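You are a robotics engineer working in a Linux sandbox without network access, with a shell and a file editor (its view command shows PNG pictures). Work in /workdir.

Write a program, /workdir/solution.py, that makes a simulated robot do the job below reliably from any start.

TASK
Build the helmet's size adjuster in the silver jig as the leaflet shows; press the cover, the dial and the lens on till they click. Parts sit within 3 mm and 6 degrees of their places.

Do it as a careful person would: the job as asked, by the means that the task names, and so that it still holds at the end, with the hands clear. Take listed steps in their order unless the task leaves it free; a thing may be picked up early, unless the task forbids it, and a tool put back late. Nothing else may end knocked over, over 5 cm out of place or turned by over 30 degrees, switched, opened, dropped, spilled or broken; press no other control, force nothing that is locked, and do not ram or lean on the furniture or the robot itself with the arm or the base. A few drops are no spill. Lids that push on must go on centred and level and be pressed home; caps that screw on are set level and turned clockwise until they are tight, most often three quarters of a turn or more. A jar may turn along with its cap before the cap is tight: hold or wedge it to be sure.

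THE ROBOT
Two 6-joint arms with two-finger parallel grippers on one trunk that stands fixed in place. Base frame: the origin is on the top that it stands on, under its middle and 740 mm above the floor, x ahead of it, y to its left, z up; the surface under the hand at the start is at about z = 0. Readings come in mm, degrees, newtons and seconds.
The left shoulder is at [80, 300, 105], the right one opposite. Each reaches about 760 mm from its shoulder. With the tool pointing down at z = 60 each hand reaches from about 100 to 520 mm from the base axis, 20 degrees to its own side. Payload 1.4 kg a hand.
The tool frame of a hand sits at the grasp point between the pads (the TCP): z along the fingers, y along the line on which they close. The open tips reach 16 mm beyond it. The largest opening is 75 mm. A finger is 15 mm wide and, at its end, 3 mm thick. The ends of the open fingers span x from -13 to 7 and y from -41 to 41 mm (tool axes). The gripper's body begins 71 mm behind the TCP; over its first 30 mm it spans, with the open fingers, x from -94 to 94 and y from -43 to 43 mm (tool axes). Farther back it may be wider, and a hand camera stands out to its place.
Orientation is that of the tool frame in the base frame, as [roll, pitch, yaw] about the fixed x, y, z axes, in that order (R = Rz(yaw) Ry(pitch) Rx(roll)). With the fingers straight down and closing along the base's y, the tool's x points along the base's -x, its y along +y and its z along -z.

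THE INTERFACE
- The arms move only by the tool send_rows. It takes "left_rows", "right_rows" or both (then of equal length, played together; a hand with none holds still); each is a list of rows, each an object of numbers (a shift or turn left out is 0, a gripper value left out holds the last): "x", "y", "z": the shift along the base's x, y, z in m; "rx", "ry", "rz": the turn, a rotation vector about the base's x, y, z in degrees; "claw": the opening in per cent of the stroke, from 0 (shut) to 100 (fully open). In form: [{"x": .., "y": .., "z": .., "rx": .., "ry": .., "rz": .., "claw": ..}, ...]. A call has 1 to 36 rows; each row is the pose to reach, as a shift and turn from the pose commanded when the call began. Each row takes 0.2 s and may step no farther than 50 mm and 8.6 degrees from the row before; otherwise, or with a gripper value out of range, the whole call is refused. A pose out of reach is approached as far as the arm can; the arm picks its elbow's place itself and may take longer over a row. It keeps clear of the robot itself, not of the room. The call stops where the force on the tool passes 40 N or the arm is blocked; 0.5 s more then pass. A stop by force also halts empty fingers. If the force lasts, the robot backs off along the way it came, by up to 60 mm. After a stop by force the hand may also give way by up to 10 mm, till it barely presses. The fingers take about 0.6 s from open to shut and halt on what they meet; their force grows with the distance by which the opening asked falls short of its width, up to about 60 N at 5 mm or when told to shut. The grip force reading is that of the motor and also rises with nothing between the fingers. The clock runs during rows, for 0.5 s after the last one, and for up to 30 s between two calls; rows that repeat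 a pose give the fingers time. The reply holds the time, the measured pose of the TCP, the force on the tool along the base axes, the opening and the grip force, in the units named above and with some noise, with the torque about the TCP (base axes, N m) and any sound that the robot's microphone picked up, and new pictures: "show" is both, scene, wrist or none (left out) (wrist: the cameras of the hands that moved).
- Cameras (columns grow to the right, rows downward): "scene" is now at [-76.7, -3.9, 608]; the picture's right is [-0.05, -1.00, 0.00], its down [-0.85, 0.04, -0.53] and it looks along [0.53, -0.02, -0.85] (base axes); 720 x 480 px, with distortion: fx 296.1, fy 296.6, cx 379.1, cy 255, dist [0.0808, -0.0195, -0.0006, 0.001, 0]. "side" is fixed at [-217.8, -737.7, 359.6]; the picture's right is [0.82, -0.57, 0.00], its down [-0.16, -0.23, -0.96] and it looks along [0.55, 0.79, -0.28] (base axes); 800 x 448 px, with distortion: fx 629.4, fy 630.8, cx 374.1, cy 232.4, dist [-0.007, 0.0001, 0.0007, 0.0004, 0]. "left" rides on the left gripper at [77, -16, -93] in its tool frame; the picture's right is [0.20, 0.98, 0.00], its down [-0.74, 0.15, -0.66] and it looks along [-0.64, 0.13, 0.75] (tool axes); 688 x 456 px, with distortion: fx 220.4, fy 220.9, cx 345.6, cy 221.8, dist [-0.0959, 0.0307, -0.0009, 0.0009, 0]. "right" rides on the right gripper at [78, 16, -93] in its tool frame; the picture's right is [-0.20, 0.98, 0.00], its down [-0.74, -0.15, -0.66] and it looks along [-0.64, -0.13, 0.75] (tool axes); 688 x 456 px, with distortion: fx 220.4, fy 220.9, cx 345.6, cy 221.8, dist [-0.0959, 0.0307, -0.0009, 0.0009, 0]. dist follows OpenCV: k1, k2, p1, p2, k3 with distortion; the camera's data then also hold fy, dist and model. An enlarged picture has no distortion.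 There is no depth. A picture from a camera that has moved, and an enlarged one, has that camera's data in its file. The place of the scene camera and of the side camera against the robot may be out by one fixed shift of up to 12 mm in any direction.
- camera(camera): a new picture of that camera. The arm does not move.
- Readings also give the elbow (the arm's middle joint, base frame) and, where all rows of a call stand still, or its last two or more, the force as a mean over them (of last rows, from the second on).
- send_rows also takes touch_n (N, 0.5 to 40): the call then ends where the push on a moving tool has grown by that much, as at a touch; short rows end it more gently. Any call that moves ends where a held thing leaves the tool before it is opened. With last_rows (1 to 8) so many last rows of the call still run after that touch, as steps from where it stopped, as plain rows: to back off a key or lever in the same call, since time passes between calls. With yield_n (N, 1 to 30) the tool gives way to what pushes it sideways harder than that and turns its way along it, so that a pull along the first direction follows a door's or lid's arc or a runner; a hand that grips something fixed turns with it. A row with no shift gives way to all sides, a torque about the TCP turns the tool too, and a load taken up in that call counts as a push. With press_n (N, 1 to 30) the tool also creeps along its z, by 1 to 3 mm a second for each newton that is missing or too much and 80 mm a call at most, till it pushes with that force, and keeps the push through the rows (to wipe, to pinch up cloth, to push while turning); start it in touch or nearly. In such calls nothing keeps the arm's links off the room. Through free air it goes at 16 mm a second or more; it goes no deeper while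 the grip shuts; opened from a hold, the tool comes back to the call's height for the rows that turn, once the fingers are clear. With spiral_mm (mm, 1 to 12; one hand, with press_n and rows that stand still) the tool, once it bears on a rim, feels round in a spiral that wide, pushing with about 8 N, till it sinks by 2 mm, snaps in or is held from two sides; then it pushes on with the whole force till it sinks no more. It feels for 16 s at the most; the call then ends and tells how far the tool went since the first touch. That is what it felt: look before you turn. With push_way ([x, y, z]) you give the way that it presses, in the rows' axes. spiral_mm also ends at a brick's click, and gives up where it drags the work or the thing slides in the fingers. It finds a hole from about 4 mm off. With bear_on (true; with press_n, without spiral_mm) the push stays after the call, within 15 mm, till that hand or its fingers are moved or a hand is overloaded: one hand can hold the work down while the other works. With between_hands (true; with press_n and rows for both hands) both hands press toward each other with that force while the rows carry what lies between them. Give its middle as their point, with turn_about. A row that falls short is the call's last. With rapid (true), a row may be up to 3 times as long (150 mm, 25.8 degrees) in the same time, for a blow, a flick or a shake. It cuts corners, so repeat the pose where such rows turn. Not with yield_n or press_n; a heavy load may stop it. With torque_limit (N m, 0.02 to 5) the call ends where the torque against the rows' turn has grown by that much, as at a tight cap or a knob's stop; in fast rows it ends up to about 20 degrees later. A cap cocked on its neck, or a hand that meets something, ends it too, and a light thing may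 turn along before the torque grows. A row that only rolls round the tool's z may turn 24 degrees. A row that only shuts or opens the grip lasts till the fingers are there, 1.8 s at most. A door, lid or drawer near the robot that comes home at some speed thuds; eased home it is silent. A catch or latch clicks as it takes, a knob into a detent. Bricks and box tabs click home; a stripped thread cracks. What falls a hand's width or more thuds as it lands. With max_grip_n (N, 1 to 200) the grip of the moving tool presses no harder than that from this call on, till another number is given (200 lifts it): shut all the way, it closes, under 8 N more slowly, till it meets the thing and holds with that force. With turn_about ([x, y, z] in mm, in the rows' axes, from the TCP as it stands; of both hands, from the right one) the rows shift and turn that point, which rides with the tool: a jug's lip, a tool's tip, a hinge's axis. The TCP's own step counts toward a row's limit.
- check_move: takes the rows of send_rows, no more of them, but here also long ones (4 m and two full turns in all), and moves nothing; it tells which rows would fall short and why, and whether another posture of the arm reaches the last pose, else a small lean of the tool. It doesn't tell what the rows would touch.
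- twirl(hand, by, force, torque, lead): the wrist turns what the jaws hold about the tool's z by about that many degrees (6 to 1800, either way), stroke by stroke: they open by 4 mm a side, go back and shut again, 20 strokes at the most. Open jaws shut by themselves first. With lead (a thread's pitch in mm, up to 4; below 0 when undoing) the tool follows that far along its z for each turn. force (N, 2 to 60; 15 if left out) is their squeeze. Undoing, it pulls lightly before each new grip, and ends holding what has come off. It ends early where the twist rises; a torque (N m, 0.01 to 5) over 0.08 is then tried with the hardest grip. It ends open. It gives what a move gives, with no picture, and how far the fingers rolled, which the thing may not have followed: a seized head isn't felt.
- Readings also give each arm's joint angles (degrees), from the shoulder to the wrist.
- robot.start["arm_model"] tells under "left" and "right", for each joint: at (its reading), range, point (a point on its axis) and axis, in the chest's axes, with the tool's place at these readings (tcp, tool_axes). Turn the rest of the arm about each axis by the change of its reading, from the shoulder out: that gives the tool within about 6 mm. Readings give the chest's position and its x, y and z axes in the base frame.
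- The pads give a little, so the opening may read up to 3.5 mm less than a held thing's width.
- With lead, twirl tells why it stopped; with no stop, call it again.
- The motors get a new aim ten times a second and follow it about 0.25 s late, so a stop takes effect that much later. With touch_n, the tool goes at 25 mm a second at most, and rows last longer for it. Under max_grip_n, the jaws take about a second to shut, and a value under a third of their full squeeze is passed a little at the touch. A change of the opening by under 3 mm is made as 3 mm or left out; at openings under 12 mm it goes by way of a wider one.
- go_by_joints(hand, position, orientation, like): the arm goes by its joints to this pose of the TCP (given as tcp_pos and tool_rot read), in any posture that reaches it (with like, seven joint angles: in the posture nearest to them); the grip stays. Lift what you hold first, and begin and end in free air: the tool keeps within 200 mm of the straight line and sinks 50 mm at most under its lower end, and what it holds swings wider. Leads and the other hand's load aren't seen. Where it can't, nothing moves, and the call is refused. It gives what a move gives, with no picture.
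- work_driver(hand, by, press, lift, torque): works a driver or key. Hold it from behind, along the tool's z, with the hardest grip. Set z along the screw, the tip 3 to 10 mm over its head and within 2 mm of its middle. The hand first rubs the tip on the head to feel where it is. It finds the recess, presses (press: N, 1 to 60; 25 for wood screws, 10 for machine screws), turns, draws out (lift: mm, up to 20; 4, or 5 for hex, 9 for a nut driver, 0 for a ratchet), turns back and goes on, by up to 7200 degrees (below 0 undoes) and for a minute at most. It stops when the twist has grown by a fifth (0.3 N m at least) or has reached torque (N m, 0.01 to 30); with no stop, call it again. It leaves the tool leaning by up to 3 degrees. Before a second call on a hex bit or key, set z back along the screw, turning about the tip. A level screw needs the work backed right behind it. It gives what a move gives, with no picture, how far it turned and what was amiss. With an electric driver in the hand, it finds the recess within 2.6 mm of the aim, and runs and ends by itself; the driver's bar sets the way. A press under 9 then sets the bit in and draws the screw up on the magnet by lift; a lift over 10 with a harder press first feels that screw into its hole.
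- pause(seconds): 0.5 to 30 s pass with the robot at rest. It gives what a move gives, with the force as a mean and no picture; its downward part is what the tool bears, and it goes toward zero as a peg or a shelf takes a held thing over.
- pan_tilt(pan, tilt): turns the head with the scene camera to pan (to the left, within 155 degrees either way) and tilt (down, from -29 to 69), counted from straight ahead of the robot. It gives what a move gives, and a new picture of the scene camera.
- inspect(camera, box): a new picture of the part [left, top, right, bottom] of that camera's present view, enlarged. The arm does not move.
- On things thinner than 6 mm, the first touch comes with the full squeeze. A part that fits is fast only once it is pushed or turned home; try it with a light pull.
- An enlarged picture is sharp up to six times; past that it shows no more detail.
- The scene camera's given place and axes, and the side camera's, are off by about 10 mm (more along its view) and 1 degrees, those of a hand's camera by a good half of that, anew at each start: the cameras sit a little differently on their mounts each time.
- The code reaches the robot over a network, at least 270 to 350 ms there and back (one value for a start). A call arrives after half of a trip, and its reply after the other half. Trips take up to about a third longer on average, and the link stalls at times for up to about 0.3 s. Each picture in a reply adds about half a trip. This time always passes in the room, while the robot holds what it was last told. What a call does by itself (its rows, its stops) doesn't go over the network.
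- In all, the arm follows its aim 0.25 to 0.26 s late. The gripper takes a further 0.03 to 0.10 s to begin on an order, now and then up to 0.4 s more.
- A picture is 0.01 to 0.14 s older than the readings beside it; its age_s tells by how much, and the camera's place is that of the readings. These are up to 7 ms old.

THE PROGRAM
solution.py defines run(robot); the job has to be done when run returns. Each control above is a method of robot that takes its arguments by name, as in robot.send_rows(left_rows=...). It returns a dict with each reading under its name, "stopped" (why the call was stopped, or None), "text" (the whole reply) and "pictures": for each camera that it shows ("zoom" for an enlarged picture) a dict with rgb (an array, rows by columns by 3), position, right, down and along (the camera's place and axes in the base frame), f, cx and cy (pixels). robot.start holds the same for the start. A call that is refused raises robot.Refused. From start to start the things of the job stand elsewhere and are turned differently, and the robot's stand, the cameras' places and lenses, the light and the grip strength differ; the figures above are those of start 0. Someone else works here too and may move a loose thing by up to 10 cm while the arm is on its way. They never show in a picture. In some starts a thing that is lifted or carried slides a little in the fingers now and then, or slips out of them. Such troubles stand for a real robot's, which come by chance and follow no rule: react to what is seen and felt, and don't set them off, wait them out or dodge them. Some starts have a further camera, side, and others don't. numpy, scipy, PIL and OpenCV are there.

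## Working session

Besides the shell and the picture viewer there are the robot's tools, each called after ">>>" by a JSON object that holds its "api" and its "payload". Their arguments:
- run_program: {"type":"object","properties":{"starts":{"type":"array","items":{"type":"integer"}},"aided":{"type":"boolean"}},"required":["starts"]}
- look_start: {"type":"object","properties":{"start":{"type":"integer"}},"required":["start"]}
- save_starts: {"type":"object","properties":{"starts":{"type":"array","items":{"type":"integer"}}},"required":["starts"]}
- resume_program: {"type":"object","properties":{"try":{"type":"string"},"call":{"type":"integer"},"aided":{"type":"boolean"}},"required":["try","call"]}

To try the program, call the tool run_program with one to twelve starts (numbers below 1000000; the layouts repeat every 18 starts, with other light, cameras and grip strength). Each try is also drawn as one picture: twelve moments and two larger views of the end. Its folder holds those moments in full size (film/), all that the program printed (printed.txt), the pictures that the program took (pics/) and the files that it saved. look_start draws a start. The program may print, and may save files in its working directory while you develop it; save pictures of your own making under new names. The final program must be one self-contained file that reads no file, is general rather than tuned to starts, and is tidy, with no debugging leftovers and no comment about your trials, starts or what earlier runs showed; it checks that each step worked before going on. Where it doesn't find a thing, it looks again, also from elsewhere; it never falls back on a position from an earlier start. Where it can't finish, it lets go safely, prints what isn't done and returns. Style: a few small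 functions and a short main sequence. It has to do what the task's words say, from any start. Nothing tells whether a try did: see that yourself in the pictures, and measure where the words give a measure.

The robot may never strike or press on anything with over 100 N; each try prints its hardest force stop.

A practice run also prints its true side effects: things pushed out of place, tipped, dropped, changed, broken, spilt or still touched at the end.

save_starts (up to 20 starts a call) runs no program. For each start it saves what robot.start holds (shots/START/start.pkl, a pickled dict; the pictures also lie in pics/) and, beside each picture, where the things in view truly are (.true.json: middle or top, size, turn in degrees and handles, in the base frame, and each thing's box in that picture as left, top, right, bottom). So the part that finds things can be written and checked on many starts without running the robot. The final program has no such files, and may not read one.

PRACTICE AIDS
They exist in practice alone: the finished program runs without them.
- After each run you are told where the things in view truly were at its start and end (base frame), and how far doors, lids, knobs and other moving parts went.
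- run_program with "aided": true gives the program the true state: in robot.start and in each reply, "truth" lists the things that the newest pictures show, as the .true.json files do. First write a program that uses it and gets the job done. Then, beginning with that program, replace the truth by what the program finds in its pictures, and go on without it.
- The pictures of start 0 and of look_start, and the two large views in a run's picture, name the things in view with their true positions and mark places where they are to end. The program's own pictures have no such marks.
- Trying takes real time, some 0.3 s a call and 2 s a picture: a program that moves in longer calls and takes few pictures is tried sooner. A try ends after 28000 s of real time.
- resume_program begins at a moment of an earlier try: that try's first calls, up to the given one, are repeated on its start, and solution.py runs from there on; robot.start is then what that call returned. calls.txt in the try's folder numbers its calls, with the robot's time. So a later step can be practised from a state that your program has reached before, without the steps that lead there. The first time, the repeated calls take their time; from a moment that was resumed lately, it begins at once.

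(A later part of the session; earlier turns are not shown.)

```bash
cd /workdir && cat src/c_shapes.py src/d_arm.py
```

```text
# ---------------------------------------------------------------- the things (mm; x along the length, z up)

def jig_shape(pad=(90.0, 127.0), pad_side=14.0, pad_tops=(14.55, 17.15), pin=115.0, pin_top=24.85):
    s = Shape()
    shoulder, face = rect(-145, 145, -39.8, 39.8, 10.8), rect(-145, 145, -39.8, 39.8, 11.95, inset=1)
    s.stack(rect(-145, 145, -39.8, 39.8, 0), shoulder, face, edges=False)
    s.loop(shoulder)
    s.loop(face)
    for end, top in zip((-1, 1), pad_tops):
        s.stack(*(rect(end * pad[0], end * pad[1], -pad_side, pad_side, z) for z in (12, top)))
        s.pin(2.5, top, pin_top, end * pin)
        for side in (-1, 1):
            s.circle(3.84, 12.1, end * 135, side * 30)
            for x0, x1, y0 in (29, 38.5, 16.5), (38.5, 45, 13):
                block = end * x0, end * x1, side * y0, side * 23
                s.stack(rect(*block, 12), rect(*block, 16.4), rect(*block, 18, inset=1.5))
    return s


def rail_tray_shape():
    s = Shape(2.0)
    s.stack(*(rect(-85, 85, -57.5, 57.5, z) for z in (0, 4)))
    for x in -49, 29:
        s.stack(*(rect(x - 4, x + 4, -51, 51, z) for z in (4, 12)))
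    for x, y in itertools.product((-77, 77), (-50, 50)):
        s.circle(3.8, 4.5, x, y)
    return s


def peg_tray_shape():
    s = Shape(2.0)
    s.stack(*(rect(-89.5, 89.5, -24, 24, z) for z in (0, 6)))
    for x, r in (-60, 5), (0, 9), (60, 8):
        s.drum(r, 6, 14, x)
        s.circle(r, 6.1, x)
    for x, y in itertools.product((-83, 83), (-18, 18)):
        s.circle(3.8, 6.5, x, y)
    return s


def leaflet_shape(half=209.5, run=0.56, foot=4.6, frame=7.65):
    """The leaning leaflet; its origin is the middle of its front foot."""
    s = Shape(3.0)
    s.solid(rect(-half, half, -2, 191, 0) + rect(-half, half, 263 * run, 191, 265))
    for inset in 0, frame:
        s.line(*[(k * (half - inset), z * run - 2.5, foot + z) for k, z in ((-1, 120), (-1, inset), (1, inset), (1, 120))])
    return s


def stand_shape():
    """The robot's own stand: the mast, and the feet and plates of the arms."""
    s = Shape()
    s.drum(54, 0, 48, limb=False)
    s.drum(45, 48, 110, limb=False)
    s.solid(rect(-35, 20, -22, 22, 110) + rect(-150, -70, -25, 25, 400))
    for k in (-1, 1):
        s.stack(rect(25, 95, k * 200, k * 400, 0), rect(25, 95, k * 200, k * 400, 2), edges=False)
        s.drum(42, 2, 60, 60, k * 300, limb=False)
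        s.drum(62, 60, 140, 60, k * 300, limb=False)
        for a, b in ((25, 208), (25, 270)), ((95, 210), (95, 270)), ((33, 200), (87, 200)):
            s.line((a[0], k * a[1], 2.05), (b[0], k * b[1], 2.05))
        for x, y in itertools.product((40, 80), (210, 250)):
            s.circle(3, 2.05, x, k * y)
    return s


def housing_shape(end=38.0, side=16.1, inner=12.67, floor=2.5, wall=10.77, chamfer=1.0, post=26.0):
    s = Shape()
    s.stack(rect(-end, end, -side, side, 0), rect(-end, end, -side, side, floor), edges=False)
    s.loop(rect(-end, end, -side, side, 0.1))
    s.pin(2.5, floor, post)
    section = [(side, floor), (side, wall - chamfer), (side - chamfer, wall),
               (inner + chamfer, wall), (inner, wall - chamfer), (inner, floor)]
    for k in (-1, 1):
        s.line((k * end, -inner, floor), (k * end, inner, floor))
        ends = [[(x, k * y, z) for y, z in section] for x in (-end, end)]
        s.solid(ends[0] + ends[1])
        for corners in ends + list(zip(*ends))[1:5]:
            s.line(*corners)
    return s


def band_shape(end=75.5, side=11.9, thick=2.5, hole=(-64.7, 3.6), slot=(18.4, 68.6, 8.6),
               block=(-22.9, -3.8, 6.05, 14.1)):
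    s = Shape()
    x0, x1, y = slot
    for piece in (-end, x0, -side, side), (x0, x1, -side, -y), (x0, x1, y, side), (x1, end, -side, side):
        s.stack(rect(*piece, 0), rect(*piece, thick), edges=False)
    for z in (0, thick):
        s.loop(rect(-end, end, -side, side, z))
        s.line((x0, y, z), (x0, -y, z), (x1, -y, z), (x1, y, z))
    s.circle(hole[1], thick, hole[0])
    foot, top = (rect(block[0], block[1], -block[2], block[2], z) for z in (thick, block[3]))
    s.solid(foot + top)
    s.loop(top)
    for column in zip(foot, top):
        s.line(*column)
    return s


def cover_shape(end=37.9, side=19.38, under=7.45, top=9.8, hole=6.6, tab=(25.2, 19.0)):
    s = Shape()
    s.stack(rect(-end, end, -side, side, under), rect(-end, end, -side, side, top))
    s.circle(hole, top)
    for k in (-1, 1):
        s.stack(*(rect(-tab[0], tab[0], k * 16.6, k * tab[1], z) for z in (0, under)))
    return s


def pinion_shape(r=5.8, bore=2.92, top=23.3, chamfer=0.5, root=5.96, tip=7.24, gear=(1.4, 7.45)):
    s = Shape(0.5)
    s.drum(6.6, 0.5, 6.6, limb=False)
    s.drum(r, 9, top - chamfer - 0.1)
    s.bored_top(r, bore, top, chamfer)
    s.teeth(14, root, tip, gear)
    s.limbs.append((0, 0, tip - 0.12, *gear))
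    return s


def ring_shape(root=10.83, tip=12.4, bore=6.35, top=7.0, chamfer=0.5, foot=0.55):
    s = Shape(0.5)
    s.drum(11.4, 1.5, top - 1.5, limb=False)
    s.teeth(20, root, tip, (foot, top - chamfer))
    s.circle(bore + chamfer, top)
    s.circle(bore, top - chamfer)
    return s


def spacer_shape(r=9.5, bore=6.35, top=5.0, chamfer=0.5, foot=0.5):
    s = Shape(0.5)
    s.drum(r, foot, top - chamfer - 0.1)
    s.circle(r, foot)
    s.bored_top(r, bore, top, chamfer)
    return s


def dial_shape(r=17.22, recess=10.98, top=19.0, chamfer=0.6):
    s = Shape(0.7)
    s.drum(17.7, 0, 12, limb=False)
    s.drum(r, 13, top - chamfer - 0.1)
    s.bored_top(r, recess, top, chamfer)
    return s


def board_shape(r=10.39, cell=6.05, top=9.3, lamp=(2.54, 10.8), foot=0.1):
    s = Shape(0.5)
    s.drum(r, foot, top)
    s.drum(lamp[0], top, lamp[1], limb=False)
    for z in foot, cell, top:
        s.circle(r, z)
    s.circle(*lamp)
    return s


def lens_shape(r=14.5, wall=7.8, crown=(13.45, 10.25), foot=0.55):
    s = Shape(0.7)
    s.drum(r, foot, wall)
    s.drum(crown[0] - 3, wall, 11.0, limb=False)
    for radius, z in (r, foot), (r, wall), crown:
        s.circle(radius, z)
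    return s


def sketch(bore, *steps):
    """How a toothed round part looks from afar: smooth steps (radius, bottom, top) and a bore."""
    s = Shape(0.7)
    for r, bottom, top in steps:
        s.drum(r, bottom, top)
        s.circle(r + 0.05, bottom)
        s.circle(r + 0.05, top)
    for z in steps[0][1], steps[-1][2]:
        s.circle(bore, z)
    return s


def finger_shape(opening):
    """Both fingers in the tool frame, with those edges that the hand's camera sees against the background."""
    s = Shape()
    for k in (-1, 1):
        outer_tip, kink, heel, tip, back_tip, bend, back, root = (
            (x, k * (opening / 2 + y), z) for x, y, z in
            [(5.6, 2.83, 16.44), (5.57, 7.58, -10.69), (5.58, 25.24, -53.01), (5.79, -0.54, 15.4),
             (-5.21, -0.06, 15.98), (-16.19, -0.07, 4.79), (-49.9, 2.13, -32.32), (6.03, 3.15, -53.06)])
        s.line(heel, kink, outer_tip, tip, back_tip, bend, back)
        waist = [(x, k * (opening / 2 + y), -10) for x in (5.5, -31) for y in (0.9, 7.5)]
        s.solid(waist + [outer_tip, tip, back_tip, bend, np.add(back_tip, (0, k * 2.8, 0))])
        s.solid(waist + [heel, root, back] + [(-60, k * (opening / 2 + y), -55) for y in (3, 25)])
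    return s


# ---------------------------------------------------------------- the arms

FLIP = np.diag([-1.0, 1.0, -1.0])
WRIST_TO_TCP = np.array([44.0, 0.0, 166.3])
UPPER_ARM, FOREARM, FOREARM_BEND = 264.0, 252.2, 13.8
JOINT_RANGE = np.array([(-145, -85, 31.5, -87, -85, -117), (145, 115, 172, 87, 85, 117)])
FINGERTIP = np.array([0.0, 0.0, 16.0])


class Trouble(Exception):
    """A step did not work out."""


def downward(yaw=0.0, tilt=0.0):
    """The tool pointing down; tilt leans the fingers away from the hand's camera."""
    return rot("z", yaw) @ rot("y", -tilt) @ FLIP


class Camera:
    def __init__(self, robot, name):
        self.robot, self.name = robot, name
        self.lens = robot.start["pictures"][name]

    @staticmethod
    def pose_of(picture):
        axes = Rotation.from_matrix(np.c_[picture["right"], picture["down"], picture["along"]])
        return pose(axes.as_matrix(), picture["position"])

    def enlarge(self, points):
        """A picture of the part of the view that holds these points, given in the camera's frame."""
        lens, size = self.lens, np.array(self.lens["rgb"].shape[1::-1])
        flat = np.clip(points[:, :2] / np.maximum(points[:, 2:], 1), -1.6, 1.6)
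        K = np.array([[lens["f"], 0, lens["cx"]], [0, lens["fy"], lens["cy"]], [0, 0, 1]])
        pixels = cv2.projectPoints(np.c_[flat, np.ones(len(flat))], np.zeros(3), np.zeros(3), K,
                                   np.array(lens["dist"]))[0][:, 0].clip(0, size)
        extent = size * np.clip((np.ptp(pixels, axis=0) / size).max(), 1 / 6, 1)
        corner = np.clip((pixels.min(axis=0) + pixels.max(axis=0) - extent) / 2, 0, size - extent)
        box = [int(v) for v in np.r_[corner, corner + extent]]
        return self.robot.inspect(camera=self.name, box=box)["pictures"]["zoom"]

    def panorama(self):
        """One sharp picture of the whole bench, pieced together from enlarged ones that are brought to one exposure."""
        f, left, top, width, height = 950.0, -1.02, -0.44, 0.68, 0.48
        rgb = np.zeros((int(2 * height * f), int(3 * width * f), 3), np.float32)
        for u, v in itertools.product(left + width * np.array([1, 0, 2]), (top + height, top)):
            tile = self.enlarge(np.array(rect(u - 0.02, u + width + 0.02, v - 0.01, v + height + 0.01, 1)))
            k = f / tile["f"]
            shift = np.array([[k, 0, -left * f - k * tile["cx"]], [0, k, -top * f - k * tile["cy"]]])
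            piece = cv2.warpAffine(tile["rgb"], shift, rgb.shape[1::-1], flags=cv2.INTER_CUBIC) + np.float32(1)
            covered = cv2.warpAffine(np.ones_like(tile["rgb"][..., 0]), shift, rgb.shape[1::-1])
            covered = cv2.erode(covered, np.ones((7, 7), np.uint8)) > 0
            shared = covered & (rgb[..., 0] > 0)
            gain = np.median(rgb[shared] / piece[shared], axis=0) if shared.any() else 1
            rgb[covered & ~shared] = gain * piece[covered & ~shared]
        return View({"rgb": rgb, "f": f, "cx": -left * f, "cy": -top * f}, self.pose_of(tile))


class Arm:
    """One arm. Its poses are where the hand truly is: the readings, corrected by what its camera has seen."""

    def __init__(self, robot, side):
        self.robot, self.side, self.sign = robot, side, 1 if side == "left" else -1
        self.shoulder = np.array([60.0, 300.0 * self.sign, 105.0])
        self.camera = Camera(robot, side)
        self.reply, self.error = robot.start, np.zeros(6)
        self.clicked = self.oriented = False
        self.mount = inv(self.reading()) @ Camera.pose_of(self.camera.lens)

    def posture(self, T):
        """Swing, radius and height of the wrist, and pitch, lean and roll of the hand, for a tool pose."""
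        x, y, z = apply(T, -WRIST_TO_TCP) - self.shoulder
        swing = math.degrees(math.atan2(y, x))
        M = rot("z", -swing) @ T[:3, :3] @ FLIP
        angles = math.atan2(M[0, 2], M[2, 2]), math.asin(np.clip(-M[1, 2], -1, 1)), math.atan2(M[1, 0], M[1, 1])
        return np.r_[swing, math.hypot(x, y), z, np.degrees(angles)]

    def tool(self, posture):
        swing, radius, height, pitch, lean, roll = posture
        R = rot("z", swing) @ rot("y", pitch) @ rot("x", lean) @ rot("z", roll) @ FLIP
        return pose(R, self.shoulder + rot("z", swing) @ [radius, 0, height] + R @ WRIST_TO_TCP)

    def joints(self, T):
        """The six joint angles for a tool pose, with the wrist's radius and the hand's pitch."""
        swing, radius, height, pitch, lean, roll = self.posture(T) - self.error
        u, v = radius - 20 + 74 * math.sin(math.radians(pitch)), height + 74 * math.cos(math.radians(pitch))
        span = min(max(math.hypot(u, v), 50), UPPER_ARM + FOREARM - 1)
        shoulder = math.degrees(math.atan2(u, v) - math.acos((UPPER_ARM ** 2 + span ** 2 - FOREARM ** 2)
                                                             / (2 * UPPER_ARM * span)))
        elbow = FOREARM_BEND + math.degrees(math.acos((span ** 2 - UPPER_ARM ** 2 - FOREARM ** 2)
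                                                      / (2 * UPPER_ARM * FOREARM)))
        return np.array([swing, shoulder, elbow, pitch + 180 - shoulder - elbow, lean, roll]), radius, pitch

    def slack(self, *poses):
        """How far, in degrees, the arm stays from its joints' limits and its own foot; below 0 out of reach."""
        slacks = []
        for joints, radius, pitch in map(self.joints, poses):
            lean, roll = joints[4] * np.sign(joints[5]), abs(joints[5])
            least_radius = max(145 + 1.5 * pitch + 0.5 * lean + 0.35 * max(0, 70 - roll),
                               207 + 0.6 * pitch - 1.4 * roll)
            slacks += [*(joints - JOINT_RANGE[0]), *(JOINT_RANGE[1] - joints), (radius - least_radius) / 3]
        return min(slacks)

    def bones(self, T):
        """Shoulder, elbow, both wrist joints and the back of the gripper, for a tool pose."""
        (swing, shoulder, *_), _, pitch = self.joints(T)
        turn, wrist = rot("z", swing), apply(T, -WRIST_TO_TCP)
        root = self.shoulder + turn @ (20, 0, 0)
        return np.array([root, root + turn @ rot("y", shoulder) @ (0, 0, UPPER_ARM),
                         wrist + turn @ rot("y", pitch) @ (0, 0, 74), wrist, apply(T, (-44, 0, -110))])

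    def bulk(self):
        """The room that the arm takes up now."""
        s, T = Shape(), self.pose()
        bones = self.bones(T)
        for a, b, r in zip(bones, bones[1:], (30, 46, 46, 46)):
            s.beam(a, b, r)
        s.solid(apply(T, rect(-25, 25, -60, 60, 35) + rect(-110, 110, -70, 70, -70) + rect(-110, 110, -70, 70, -120)))
        return s

    def reading(self):
        angles = self.reply[self.side + "_tool_rot"]
        return pose(Rotation.from_euler("xyz", angles, degrees=True).as_matrix(), self.reply[self.side + "_tcp_pos"])

    def pose(self):
        return self.tool(self.posture(self.reading()) + self.error)

    def opening(self):
        return self.reply[self.side + "_opening"]

    def load(self):
        """How hard the hand bears down."""
        return self.reply[self.side + "_ft_force"][2]

    def correct(self, seen, known):
        """Take in that a thing whose pose is known was seen at another pose."""
        self.error = self.posture(known @ inv(seen) @ self.pose()) - self.posture(self.reading())

    def look(self, points, screens=()):
        T = self.pose()
        picture = self.camera.enlarge(apply(inv(T @ self.mount), points))
        return View(picture, T @ self.mount, [(finger_shape(self.opening()), T, 0.7), *screens])

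    def calibrate(self):
        """Find how the camera sits on the hand, from a picture of the open fingers."""
        picture = self.camera.enlarge(apply(inv(self.mount), around([(0, -40, 0), (0, 40, 0)], 25)))
        T, share = locate(finger_shape(self.opening()), View(picture, self.mount), np.eye(4), 25,
                          (7, 7, 7, 0.6, 0.6, 0.6))
        log("  calibrate", self.side, "%.2f" % share, gap(np.eye(4), T))  #DEV
        if share < 0.7:
            raise Trouble(f"the {self.side} hand's fingers don't show clearly")
        self.mount = inv(T) @ self.mount

    def lifted(self, T, height, radius=math.inf):
        """T raised to at least this height, and drawn in to this radius, or as far as the arm's reach asks for."""
        posture = self.posture(raised(T, max(0, height - T[2, 3])))
        posture[1] = min(posture[1], radius)
        while self.slack(self.tool(posture)) < 2 and posture[1] > 250:
            posture[1] -= 5
        return self.tool(posture)

    def between(self, A, B, pace=1.0):
        """Tool poses from A to B, a row apart."""
        a, b = self.posture(A), self.posture(B)
        probes = [self.tool(a + (b - a) * k / 8) for k in range(9)]
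        steps = np.array([gap(P, Q) for P, Q in zip(probes, probes[1:])]).reshape(-1, 2, 3)
        n = math.ceil(8 * (np.linalg.norm(steps, axis=2) / (40 * pace, 7.5)).max() - 1e-4)
        return [self.tool(a + (b - a) * k / n) for k in range(1, n + 1)]

    def send(self, steps, opening=None, **options):
        """Play rows, given as steps from the present pose. Returns why they were stopped, if they were."""
        claw = {} if opening is None else {"claw": float(np.clip(opening / 0.755, 0, 100))}
        rows = [dict(zip(("x", "y", "z", "rx", "ry", "rz"), map(float, np.r_[s[:3] / 1000, s[3:]])), **claw)
                for s in steps]
        try:
            self.reply = self.robot.send_rows(**{self.side + "_rows": rows}, **options)
        except self.robot.Refused as refusal:
            raise Trouble(f"a move was refused ({refusal})")
        self.clicked |= "heard: snap" in self.reply["text"]
        return self.reply["stopped"]

    def follow(self, poses, opening=None, **options):
        aims, start = [self.tool(self.posture(T) - self.error) for T in poses], self.reading()
        for k in range(0, len(aims), 35):
            chunk = aims[k:k + 35]
            if self.send([gap(start, T) for T in chunk + chunk[-1:]], opening, **options):
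                raise Trouble(f"the {self.side} arm was stopped ({self.reply['stopped']})")
            start = chunk[-1]

    def move(self, T, pace=0.4):
        self.follow(self.between(self.pose(), T, pace))

    def settle(self, T, within, height, turn=0.8, tries=7):
        """Go to T and correct till the fingertips are within so many mm of their place, or bear on something."""
        if self.slack(T) < 0.5:
            raise Trouble(f"the {self.side} arm doesn't reach far enough")
        for _ in range(tries):
            now = self.pose()
            miss = np.r_[apply(T, FINGERTIP) - apply(now, FINGERTIP), gap(now, T)[3:]]
            level = norm(miss[3:5]) < 1.0 and abs(miss[5]) < turn
            if level and norm(miss[:2]) < within and abs(miss[2]) < height or self.load() > 6 and miss[2] < 0:
                return
            self.move(moved(now, miss[:3]) if level else T)

    def press(self, force, rows=8):
        self.send([np.zeros(6)] * rows, press_n=force, push_way=[0, 0, -1])

    def wring(self, centre, force):
        """Turn to and fro about the upright through a point, while pressing."""
        turns = [pose(rot("z", a), centre - rot("z", a) @ centre) for a in (5, 10, 13, 7, 0, -7, -13, -10, -5, 0)]
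        self.follow([turn @ self.pose() for turn in turns], press_n=force, push_way=[0, 0, -1])

    def ease(self):
        """Take back a push, till the hand barely presses."""
        for _ in range(6):
            if self.load() > 2.5:
                self.send([np.r_[0, 0, 0.7 * self.load() * k, 0, 0, 0] for k in (0.5, 1, 1)])

    def grip(self, opening):
        self.send([np.zeros(6)] * 3, opening)
```

```bash
cd /workdir && cat src/e_find.py
```

```text
# ---------------------------------------------------------------- finding things in a picture of the bench

LEANING = LEVEL + tuple(rot(rot("z", a)[0], 22) for a in range(0, 360, 45))
PROPPED = (tuple(rot("y", pitch) for pitch in (0, 6, -6, 12, -12, 17, -17))
           + tuple(rot("y", pitch) @ rot("x", roll) for pitch in (0, 8, -8) for roll in (22, -22, 48, -48)))
TOPPLED = LEVEL + tuple(rot("z", a) @ rot("y", 92) for a in range(0, 360, 15))


@dataclass(eq=False)
class Thing:
    name: str
    shape: Shape
    colour: tuple = None  # least and greatest hue, saturation and brightness, against the bench top
    edge: float = 0.0     # it shows a straight edge at least this long (0: it is round)
    rests: tuple = LEVEL  # the ways in which it may lie
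    pose: np.ndarray = None
    clarity: float = 0.0  # how well it showed there; from 1 on there is little doubt
    misses: list = field(default_factory=list)  # places where a closer look didn't find it

    def distance(self, points):
        return self.shape.distance(apply(inv(self.pose), points))

    def missed_at(self, T):
        return sum(norm(T[:2, 3] - place[:2]) < 15 for place in self.misses)

    def extent(self, T, margin):
        return around(apply(T, self.shape.corners()), margin)


class Search:
    """Finds things in a view, one after the other; the edges of those found no longer count for the rest."""

    def __init__(self, view, masks):
        self.view, self.masks = view, masks
        self.claimed = np.zeros(view.rgb.shape[:2], np.uint8)
        grid = np.mgrid[:view.size[0]:12, :view.size[1]:12].reshape(2, -1).T
        bench = grid[self.in_range(view.on_level(grid, 0))]
        white = np.median(view.rgb[bench[:, 1], bench[:, 0]], axis=0)
        self.hsv = cv2.cvtColor(cv2.GaussianBlur(np.float32(view.rgb / white), (0, 0), 1), cv2.COLOR_RGB2HSV)
        self.scale = view.f / np.median(view.project(view.on_level(bench, 0))[1][:, 2])
        grey = np.uint8(np.clip(view.rgb.mean(axis=2) / white.mean() * 160, 0, 255))
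        self.segments = cv2.createLineSegmentDetector(cv2.LSD_REFINE_STD, 0.8, 0.6, 0.8).detect(grey)[0]

    def in_sight(self, points):
        eye = self.view.T[:3, 3]
        return ~np.any([shape.hides(apply(inv(T), points + (0, 0, 6)), apply(inv(T), eye), grow)
                        for shape, T, grow in self.masks], axis=0)

    def in_range(self, points):
        return (points[:, 0] > -30) & (points[:, 0] < 670) & (np.abs(points[:, 1]) < 600) & self.in_sight(points)

    def at(self, image, pixels):
        u, v = np.clip(pixels, 0, self.view.size - 1).astype(int).T
        return image[v, u]

    def claim(self, thing):
        points = apply(thing.pose, self.view.visible(thing.shape, thing.pose)[0])
        for pixel in self.view.project(points)[0].astype(int):
            cv2.circle(self.claimed, pixel, 3, 1, -1)
        for _, _, corners in thing.shape.solids:
            hull = cv2.convexHull(np.int32(self.view.project(apply(thing.pose, corners))[0]))
            cv2.polylines(self.claimed, [hull], True, 1, 5)
        rows, columns = np.nonzero(self.claimed)
        self.view.maps[:, rows // 2 + MAP_BORDER, columns // 2 + MAP_BORDER] = 0

    def likeness(self, thing):
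        """For each pixel, the share of its surroundings that has the thing's colour, or else has edges."""
        if thing.colour is None:
            image = cv2.resize(self.view.maps.max(axis=0)[MAP_BORDER:-MAP_BORDER, MAP_BORDER:-MAP_BORDER],
                               self.view.size)
        else:
            hue, low, high = self.hsv[..., 0], *np.reshape(thing.colour, (3, 2)).T
            image = ((hue - low[0]) % 360 <= high[0] - low[0]) & cv2.inRange(self.hsv[..., 1:], low[1:], high[1:]) > 0
        return cv2.GaussianBlur(np.float32(image), (0, 0), 6 * self.scale)

    def spot_guesses(self, thing, likeness):
        spots = likeness - cv2.blur(likeness, (int(60 * self.scale),) * 2)
        peaks = np.argwhere((spots == cv2.dilate(spots, np.ones((15, 15), np.uint8))) & (spots > 0.04))[:, ::-1]
        peaks = peaks[self.in_range(self.view.on_level(peaks, 5))]
        for pixel in peaks[np.argsort(-self.at(spots, peaks))[:8 if thing.colour else 50]]:
            for R in thing.rests:
                yield pixel, R

    def edge_guesses(self, thing):
        for ends in np.reshape(self.segments, (-1, 2, 2)):
            a, b = self.view.on_level(ends, 5)
            if norm(a - b) < thing.edge or not self.in_range((a + b)[None] / 2)[0]:
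                continue
            if self.at(self.claimed, np.linspace(*ends, 10)).mean() > 0.7:
                continue
            nx, ny, nz = np.cross(*self.view.rays(ends))
            for R, sense in itertools.product(thing.rests, (-1, 1)):
                swing = math.acos(np.clip(-nz * R[2, 0] / R[0, 0] / math.hypot(nx, ny), -1, 1))
                yield ends.mean(axis=0), rot("z", math.degrees(math.atan2(ny, nx) + sense * swing)) @ R

    def set_down(self, shape, T, supports):
        """T moved along the line of sight to the lowest place where the shape sinks into nothing."""
        sight, points = T[:3, 3] - self.view.T[:3, 3], apply(T, np.r_[shape.points[::3], shape.points[::3] + (0, 0, 2)])
        lifts = np.arange(0, 30, 0.5) - apply(T, shape.corners())[:, 2].min()
        near = [thing for thing in supports if thing.distance(points).min() < 30]
        for step in np.outer(lifts, sight / sight[2]):
            if all(thing.distance(points + step).min() > -1 for thing in near):
                break
        return moved(T, step)

    def find(self, thing, supports):
        """How clearly the picture shows a thing, and its most likely pose (or None)."""
        view, shape, likeness = self.view, thing.shape, self.likeness(thing)
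        middle, corners = shape.points.mean(axis=0), shape.corners()

        def weighed(T, reach):
            T, evidence = view.slide(shape, T, reach)
            centre = apply(T, middle[None])
            tint = min(1, self.at(likeness, view.project(centre)[0])[0] / 0.15) if thing.colour else 1
            facing = min(1, T[:3, 2] @ unit(view.T[:3, 3] - centre[0]) / 0.5) if thing.edge else 1
            odds = (1 if tilt_of(T) < 18 else 0.9) * 0.7 ** thing.missed_at(T)
            return evidence * tint * facing * odds * self.in_range(centre)[0], T

        rough = []
        for pixel, R in self.edge_guesses(thing) if thing.edge else self.spot_guesses(thing, likeness):
            T = pose(R, view.on_level(pixel, (R @ middle)[2] - (corners @ R[2]).min())[0] - R @ middle)
            rough.append(weighed(T, np.abs(corners).max() - thing.edge / 2 + 5 if thing.edge else 6 + 0.6 * corners.max()))
        fits, tried = [(0.35, None)], []
        for _, T in sorted(rough, key=FIRST, reverse=True):
            if len(tried) < 12 and all(norm(gap(T, other)) > 4 for other in tried):
                tried.append(T)
                tilt, rise = (5, 8) if thing.rests is PROPPED else (0.3, 0.5) if tilt_of(T) < 1 else (4, 2)
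                for rise, spreads in (rise, (4, 3, 2)), (1, (2, 1.5, 1, 1)):
                    T = view.slide(shape, self.set_down(shape, T, supports), 4)[0]
                    T, share = fit(shape, [view], T, (4, 4, rise, tilt, tilt, 5), spreads)
                if getattr(self, 'verbose', 0): print(thing.name, T[:3, 3], round(yaw_of(T)), round(tilt_of(T)), round(share, 2), round(weighed(T, 0)[0], 1), self.in_sight(apply(T, corners)).mean())  #DEV
                if share > 0.4:
                    shown = self.in_sight(apply(T, corners)).mean()
                    fits.append((weighed(T, 0)[0] * share * shown ** 2 / (1.15 * math.sqrt(corners.max())), T))
        self.fits = sorted(fits, key=lambda found: -found[0])  #DEV
        return max(fits, key=FIRST)


@dataclass(eq=False)
class Part(Thing):
    detail: Shape = None     # its shape for close looks
    seat: np.ndarray = None  # its place in the jig
    turns: tuple = (0,)      # the turns that leave it looking the same
    grip: tuple = None       # where the fingertips take it (x, z), and its width there
    entry: float = 0.0       # this high above its seat it begins to go in
    onto: str = None         # the part that centres it
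    push: tuple = None       # for pressing it till it clicks: the fingers' opening, and the level that they bear on
    fitted: bool = False
    attempts: list = field(default_factory=list)  # arm and tool pose of each pick that hasn't succeeded

    @property
    def round(self):
        return not self.edge


def fixtures():
    return [Thing("robot", stand_shape(), pose=np.eye(4), clarity=math.inf),
            Thing("leaflet", leaflet_shape(), edge=150),
            Thing("jig", jig_shape(), edge=100),
            Thing("rail tray", rail_tray_shape(), (200, 228, 0.11, 0.3, 0.3, 0.85), edge=60),
            Thing("peg tray", peg_tray_shape(), (200, 228, 0.11, 0.3, 0.2, 0.85), edge=60)]


def parts():
    """The parts, in the leaflet's order."""
    def part(name, detail, colour, seat, turns, grip, entry, rests=LEVEL, shape=None, **more):
        return Part(name, shape or detail, colour, rests=rests, detail=detail, seat=upright(seat[:3], seat[3]),
                    turns=turns, grip=grip, entry=entry, **more)

    any_way = tuple(range(0, 360, 15))
    return [
        part("housing", housing_shape(), (0, 360, 0, 0.15, 0, 0.56), (0, 0, 12, 0), (0, 180), (0, 3, 32.2), 6, edge=25),
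        part("left band", band_shape(), None, (-50.4, 0, 14.7, 0), (0,), (-13.4, 6, 12.1), 10.2, PROPPED, edge=40),
        part("right band", band_shape(), None, (50.4, 0, 17.3, 180), (0,), (-13.4, 6, 12.1), 7.6, PROPPED, edge=40),
        part("pinion", pinion_shape(), None, (0, 0, 14.5, 0), any_way, (0, 11, 11.7), 23.5, TOPPLED,
             sketch(3, (6.7, 0.8, 7.6), (5.7, 7.6, 23.2)), onto="housing"),
        part("cover", cover_shape(), (190, 210, 0.22, 1, 0.4, 2), (0, 0, 15.9, 0), (0, 180), (0, 3.5, 38.8), 14.5, edge=25,
             onto="pinion", push=(21, 9.8)),
        part("ratchet ring", ring_shape(), (14, 35, 0.35, 1, 0.4, 2), (0, 0, 25.85, 0), any_way, (0, 1.8, 24.4), 12, LEANING,
             sketch(6.6, (11.6, 0.5, 6.8)), onto="pinion"),
        part("spacer", spacer_shape(), (33, 52, 0.35, 1, 0.3, 1.5), (0, 0, 32.85, 0), any_way, (0, 1, 19), 5, LEANING, onto="pinion"),
        part("dial", dial_shape(), (262, 292, 0.14, 1, 0.3, 2), (0, 0, 26.9, 0), any_way, (0, 7, 36), 11, onto="ratchet ring", push=(0, 15)),
        part("lamp board", board_shape(), (115, 155, 0.13, 1, 0.3, 2), (0, 0, 41.8, 0), any_way, (0, 5, 20.8), 4.2, onto="dial"),
        part("lens", lens_shape(), (345, 372, 0.4, 1, 0.4, 2), (0, 0, 45.9, 0), any_way, (0, 2.5, 29), 6.7, onto="dial", push=(0, 12))]
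```

```bash
cd /workdir && cat src/f_plan.py
```

```text
# ---------------------------------------------------------------- choosing grasps, places and routes

GAP = 11.0       # the open fingers are this much wider than a part
REGRASP = 30.0   # the cost of setting a part down to take it anew; costs are about degrees of tilt


@functools.cache
def hand_points(shut, opening):
    """Points on the fingers, all along their stroke, and on the gripper's body; and the room that each needs."""
    profile = [(5.6, 16), (0, 16), (-5.2, 16), (-10.7, 10.4), (-16, 4.8), (-27, -7), (-38, -20), (-50, -32),
               (5.6, 8), (5.6, 0), (5.6, -10), (5.6, -30), (5.6, -52), (-8, 3), (-14, -10)]
    fingers = [(x, k * y, z) for x, z in profile for k in (-1, 1)
               for y in np.linspace(shut / 2 + 1, opening / 2 + np.interp(-z, (-16, 10.7, 53), (2.8, 7.6, 25.2)), 3)]
    body = list(itertools.product((-94, -47, 0, 47, 94), (-43, 0, 43), (-71, -105)))
    return np.array(fingers + body), np.r_[np.zeros(len(fingers)), np.full(len(body), 8.0)]


def grasp_of(part, yaw, tilt):
    """The tool's pose in the frame of a part; a hand that takes it from the side reaches past its axis."""
    R, lift = downward(yaw, tilt), 5.5 * abs(math.sin(math.radians(tilt)))
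    x, z, _ = part.grip
    return backed(pose(R, (x, 0, z + lift) - R @ FINGERTIP), -3.5 * (abs(tilt) > 70))


def lean_of(T):
    """How far a tool pose leans from pointing straight down."""
    return 180 - tilt_of(T)


def strain(arm, T, *others):
    """How awkward a tool pose is for an arm, which also has to reach the other poses."""
    slack = arm.slack(T, *others)
    if slack < 1.5:
        return math.inf
    _, radius, _, _, _, roll = arm.posture(T)
    return max(0, 10 - slack) + 12 * max(0, 3.5 - slack) + 0.02 * abs(roll) + 0.02 * abs(radius - 300)


class Planner:
    def __init__(self, arms, things):
        self.arms, self.things = arms, things

    def others(self, part, loose=False):
        return [thing for thing in self.things if thing is not part and thing.pose is not None
                and (not loose or isinstance(thing, Part) and not thing.fitted)]

    def room(self, arm, T, part, opening, load=()):
        """How near the arm and a load (points, tool frame) come to anything but the part, and to what."""
        points, margins = hand_points(part.grip[2] if part else 0, opening)
        bones = arm.bones(T)
        limbs = np.linspace(bones[1:-1], bones[2:], 4).reshape(-1, 3)
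        points = np.vstack([apply(T, np.vstack([points, *load])) + (0, 0, 3), limbs])
        margins = np.r_[margins, np.zeros(len(points) - len(margins) - len(limbs)), np.full(len(limbs), 50)]
        gaps = [((thing.distance(points) - margins).min(), thing) for thing in self.others(part)]
        return min(gaps + [((points[:, 2] - margins).min(), None)], key=FIRST)

    def crowding(self, arm, T, part):
        """The cost of a tight fit for the open hand, and the loose part to be moved first, if there is one."""
        room, thing = self.room(arm, T, part, part.grip[2] + GAP)
        if room < 0.5 and thing in self.others(part, loose=True):
            return 25, thing
        return 7 * max(0, 4 - room) if room > -15 else math.inf, None

    def in_the_way(self, part, T, margin):
        """A loose part that would come within margin of this one, on its way up from T."""
        points = np.vstack([apply(raised(T, height), part.shape.points[::4]) for height in (5, 10, 15)])
        return next((thing for thing in self.others(part, loose=True) if thing.distance(points).min() < margin), None)

    def seating(self, arm, part, hold, jig):
        """Cost and pose for putting a part, held in this way, into the jig; and the part in the way of the hand."""
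        goals = [jig @ part.seat @ upright((0, 0, 0), turn) for turn in part.turns]
        lean = lean_of(goals[0] @ inv(hold))
        costs = [(strain(arm, T, raised(T, part.entry + 22)), goal) for goal in goals for T in [goal @ inv(hold)]]
        cost, goal = min(costs, key=FIRST)
        if lean > 21 or cost == math.inf:
            return math.inf, None, None
        crowding, blocker = self.crowding(arm, goal @ inv(hold), part)
        return (cost + lean + crowding if crowding < 28 else math.inf), goal, blocker

    def grasps(self, part, place, jig):
        """Every arm and kind of grasp for a part that lies at a place, with the cost of what follows the pick."""
        tilts = (55, 96, -96) if toppled(place) else (0, 8, -8, 16, -16, 24, -24, 28, -28, 32, -32, 40)
        for arm, yaw, tilt in itertools.product(self.arms, (0,) if len(part.turns) > 1 else (0, 180), tilts):
            grasp, regrasp = grasp_of(part, yaw, tilt), REGRASP + abs(tilt) + 60 * (abs(tilt) > 70)
            cost, _, blocker = self.seating(arm, part, inv(grasp), jig)
            yield (arm, grasp, cost, blocker) if cost < regrasp + 25 * bool(blocker) else (arm, grasp, regrasp, None)

    def best_pick(self, part, place, grasps):
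        """Cost, arm, grasp and the part in the way, for the best way to take a part that lies at a place."""
        options, best = [], (math.inf, None, None, None)
        for (arm, grasp, later, blocker), turn in itertools.product(grasps, part.turns):
            grasp = upright((0, 0, 0), turn) @ grasp
            T = place @ grasp
            cost = later + 0.3 * lean_of(T) + strain(arm, T, backed(T, 40), raised(T, 22))
            cost += sum(25 for other, tried in part.attempts if other is arm and norm(gap(tried, T)) < 25)
            options.append((cost, arm, grasp, blocker))
        for cost, arm, grasp, blocker in sorted(options, key=FIRST):
            if cost < best[0]:
                crowding, neighbour = self.crowding(arm, place @ grasp, part)
                best = min(best, (cost + crowding, arm, grasp, neighbour or blocker), key=FIRST)
        return best

    def pick(self, part, jig):
        """The best arm and grasp for a part, and the part that has to be moved first, if any."""
        cost, *choice = self.best_pick(part, part.pose, list(self.grasps(part, part.pose, jig)))
        if cost == math.inf:
            raise Trouble(f"the {part.name} is out of reach")
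        self.cost = cost  #DEV
        return choice

    def spot(self, arm, part, hold, jig):
        """A free place on the bench for a part held in this way, from which it can well be taken further.
        A part that is held aslant is put down leaning, one that is held from the side is put down lying."""
        slant = lean_of(inv(hold))
        lean = rot(unit(np.cross(inv(hold)[:3, 2], (0, 0, -1))), slant if slant > 70 else np.clip(slant - 38, 0, 20))
        grasps = list(self.grasps(part, pose(lean), jig))
        least = min(later for _, _, later, _ in grasps)
        grasps = [(other, grasp, later - least, None) for other, grasp, later, _ in grasps if later < least + 25]
        here, outline, options = arm.pose()[:2, 3], part.shape.points[::5], []
        for x, y in itertools.product(range(130, 470, 30), range(-420, 421, 30)):
            if min(thing.distance(np.array([(x, y, 2.0)])).min() for thing in self.others(part)) > 32:
                for yaw in range(0, 360, 20):
                    goal = upright((x, y, 0), yaw) @ pose(lean, (0, 0, -(outline @ lean[2]).min()))
                    cost = strain(arm, goal @ inv(hold), raised(goal @ inv(hold), 40))
                    options.append((cost + 0.02 * norm(here - (x, y)) + 0.02 * norm(jig[:2, 3] - (x, y)), yaw, goal))
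        best, onward = (math.inf, None), {}
        for cost, yaw, goal in sorted(options, key=FIRST):
            if cost >= best[0]:
                break
            key = (*goal[:2, 3], 0 if part.round and not toppled(goal) else yaw)
            if key not in onward:
                room = min(thing.distance(apply(goal, outline) + (0, 0, 1)).min() for thing in self.others(part))
                onward[key] = 0.5 * max(0, 35 - room) + 10 * max(0, 15 - room)
                if cost + onward[key] < best[0]:
                    onward[key] += min(60, self.best_pick(part, at_rest(goal), grasps)[0])
            if cost + onward[key] < best[0]:
                cost += onward[key] + self.crowding(arm, raised(goal @ inv(hold), 2), part)[0]
                best = min(best, (cost, goal), key=FIRST)
        if best[1] is None:
            raise Trouble(f"there is no free place for the {part.name}")
        return best[1]

    def lookouts(self, arm, place):
        """Tool poses from which the hand's camera looks down on a place, the handiest first."""
        options = [(strain(arm, T) + 0.1 * back, T) for yaw in range(0, 360, 30) for back in range(0, 250, 60)
                   for T in [pose(downward(yaw), place * (1, 1, 0) + rot("z", yaw) @ (-back, 0, 95))]]
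        for cost, T in sorted(options, key=FIRST):
            if cost < math.inf and self.room(arm, T, None, 75)[0] > 30:
                yield T

    def route(self, arm, goal, part=None, hold=None):
        """Tool poses up, across and down to the goal, as low as is safe."""
        load = [] if hold is None else [apply(hold, part.shape.points[::12])]
        start, best = arm.pose(), (-math.inf, None)
        for drawn_in, height in itertools.product((math.inf, 300, 220), (55, 80, 105, 135)):
            ends = [arm.lifted(T, height, drawn_in) for T in (start, goal)]
            ways = [arm.lifted(start, height), *ends, arm.lifted(goal, height)]
            across = [T for A, B in zip(ways, ways[1:]) for T in arm.between(A, B)]
            room = min([self.room(arm, T, part if load else None, 50, load)[0] if arm.slack(T) > 0 else -50
                        for T in across], default=math.inf)
            if room > best[0]:
                best = room, arm.between(start, ways[0], 0.6) + across + arm.between(ways[-1], goal, 0.6)
            if room > 22:
                break
        self.route_room = best[0]  #DEV
        return best[1]
```

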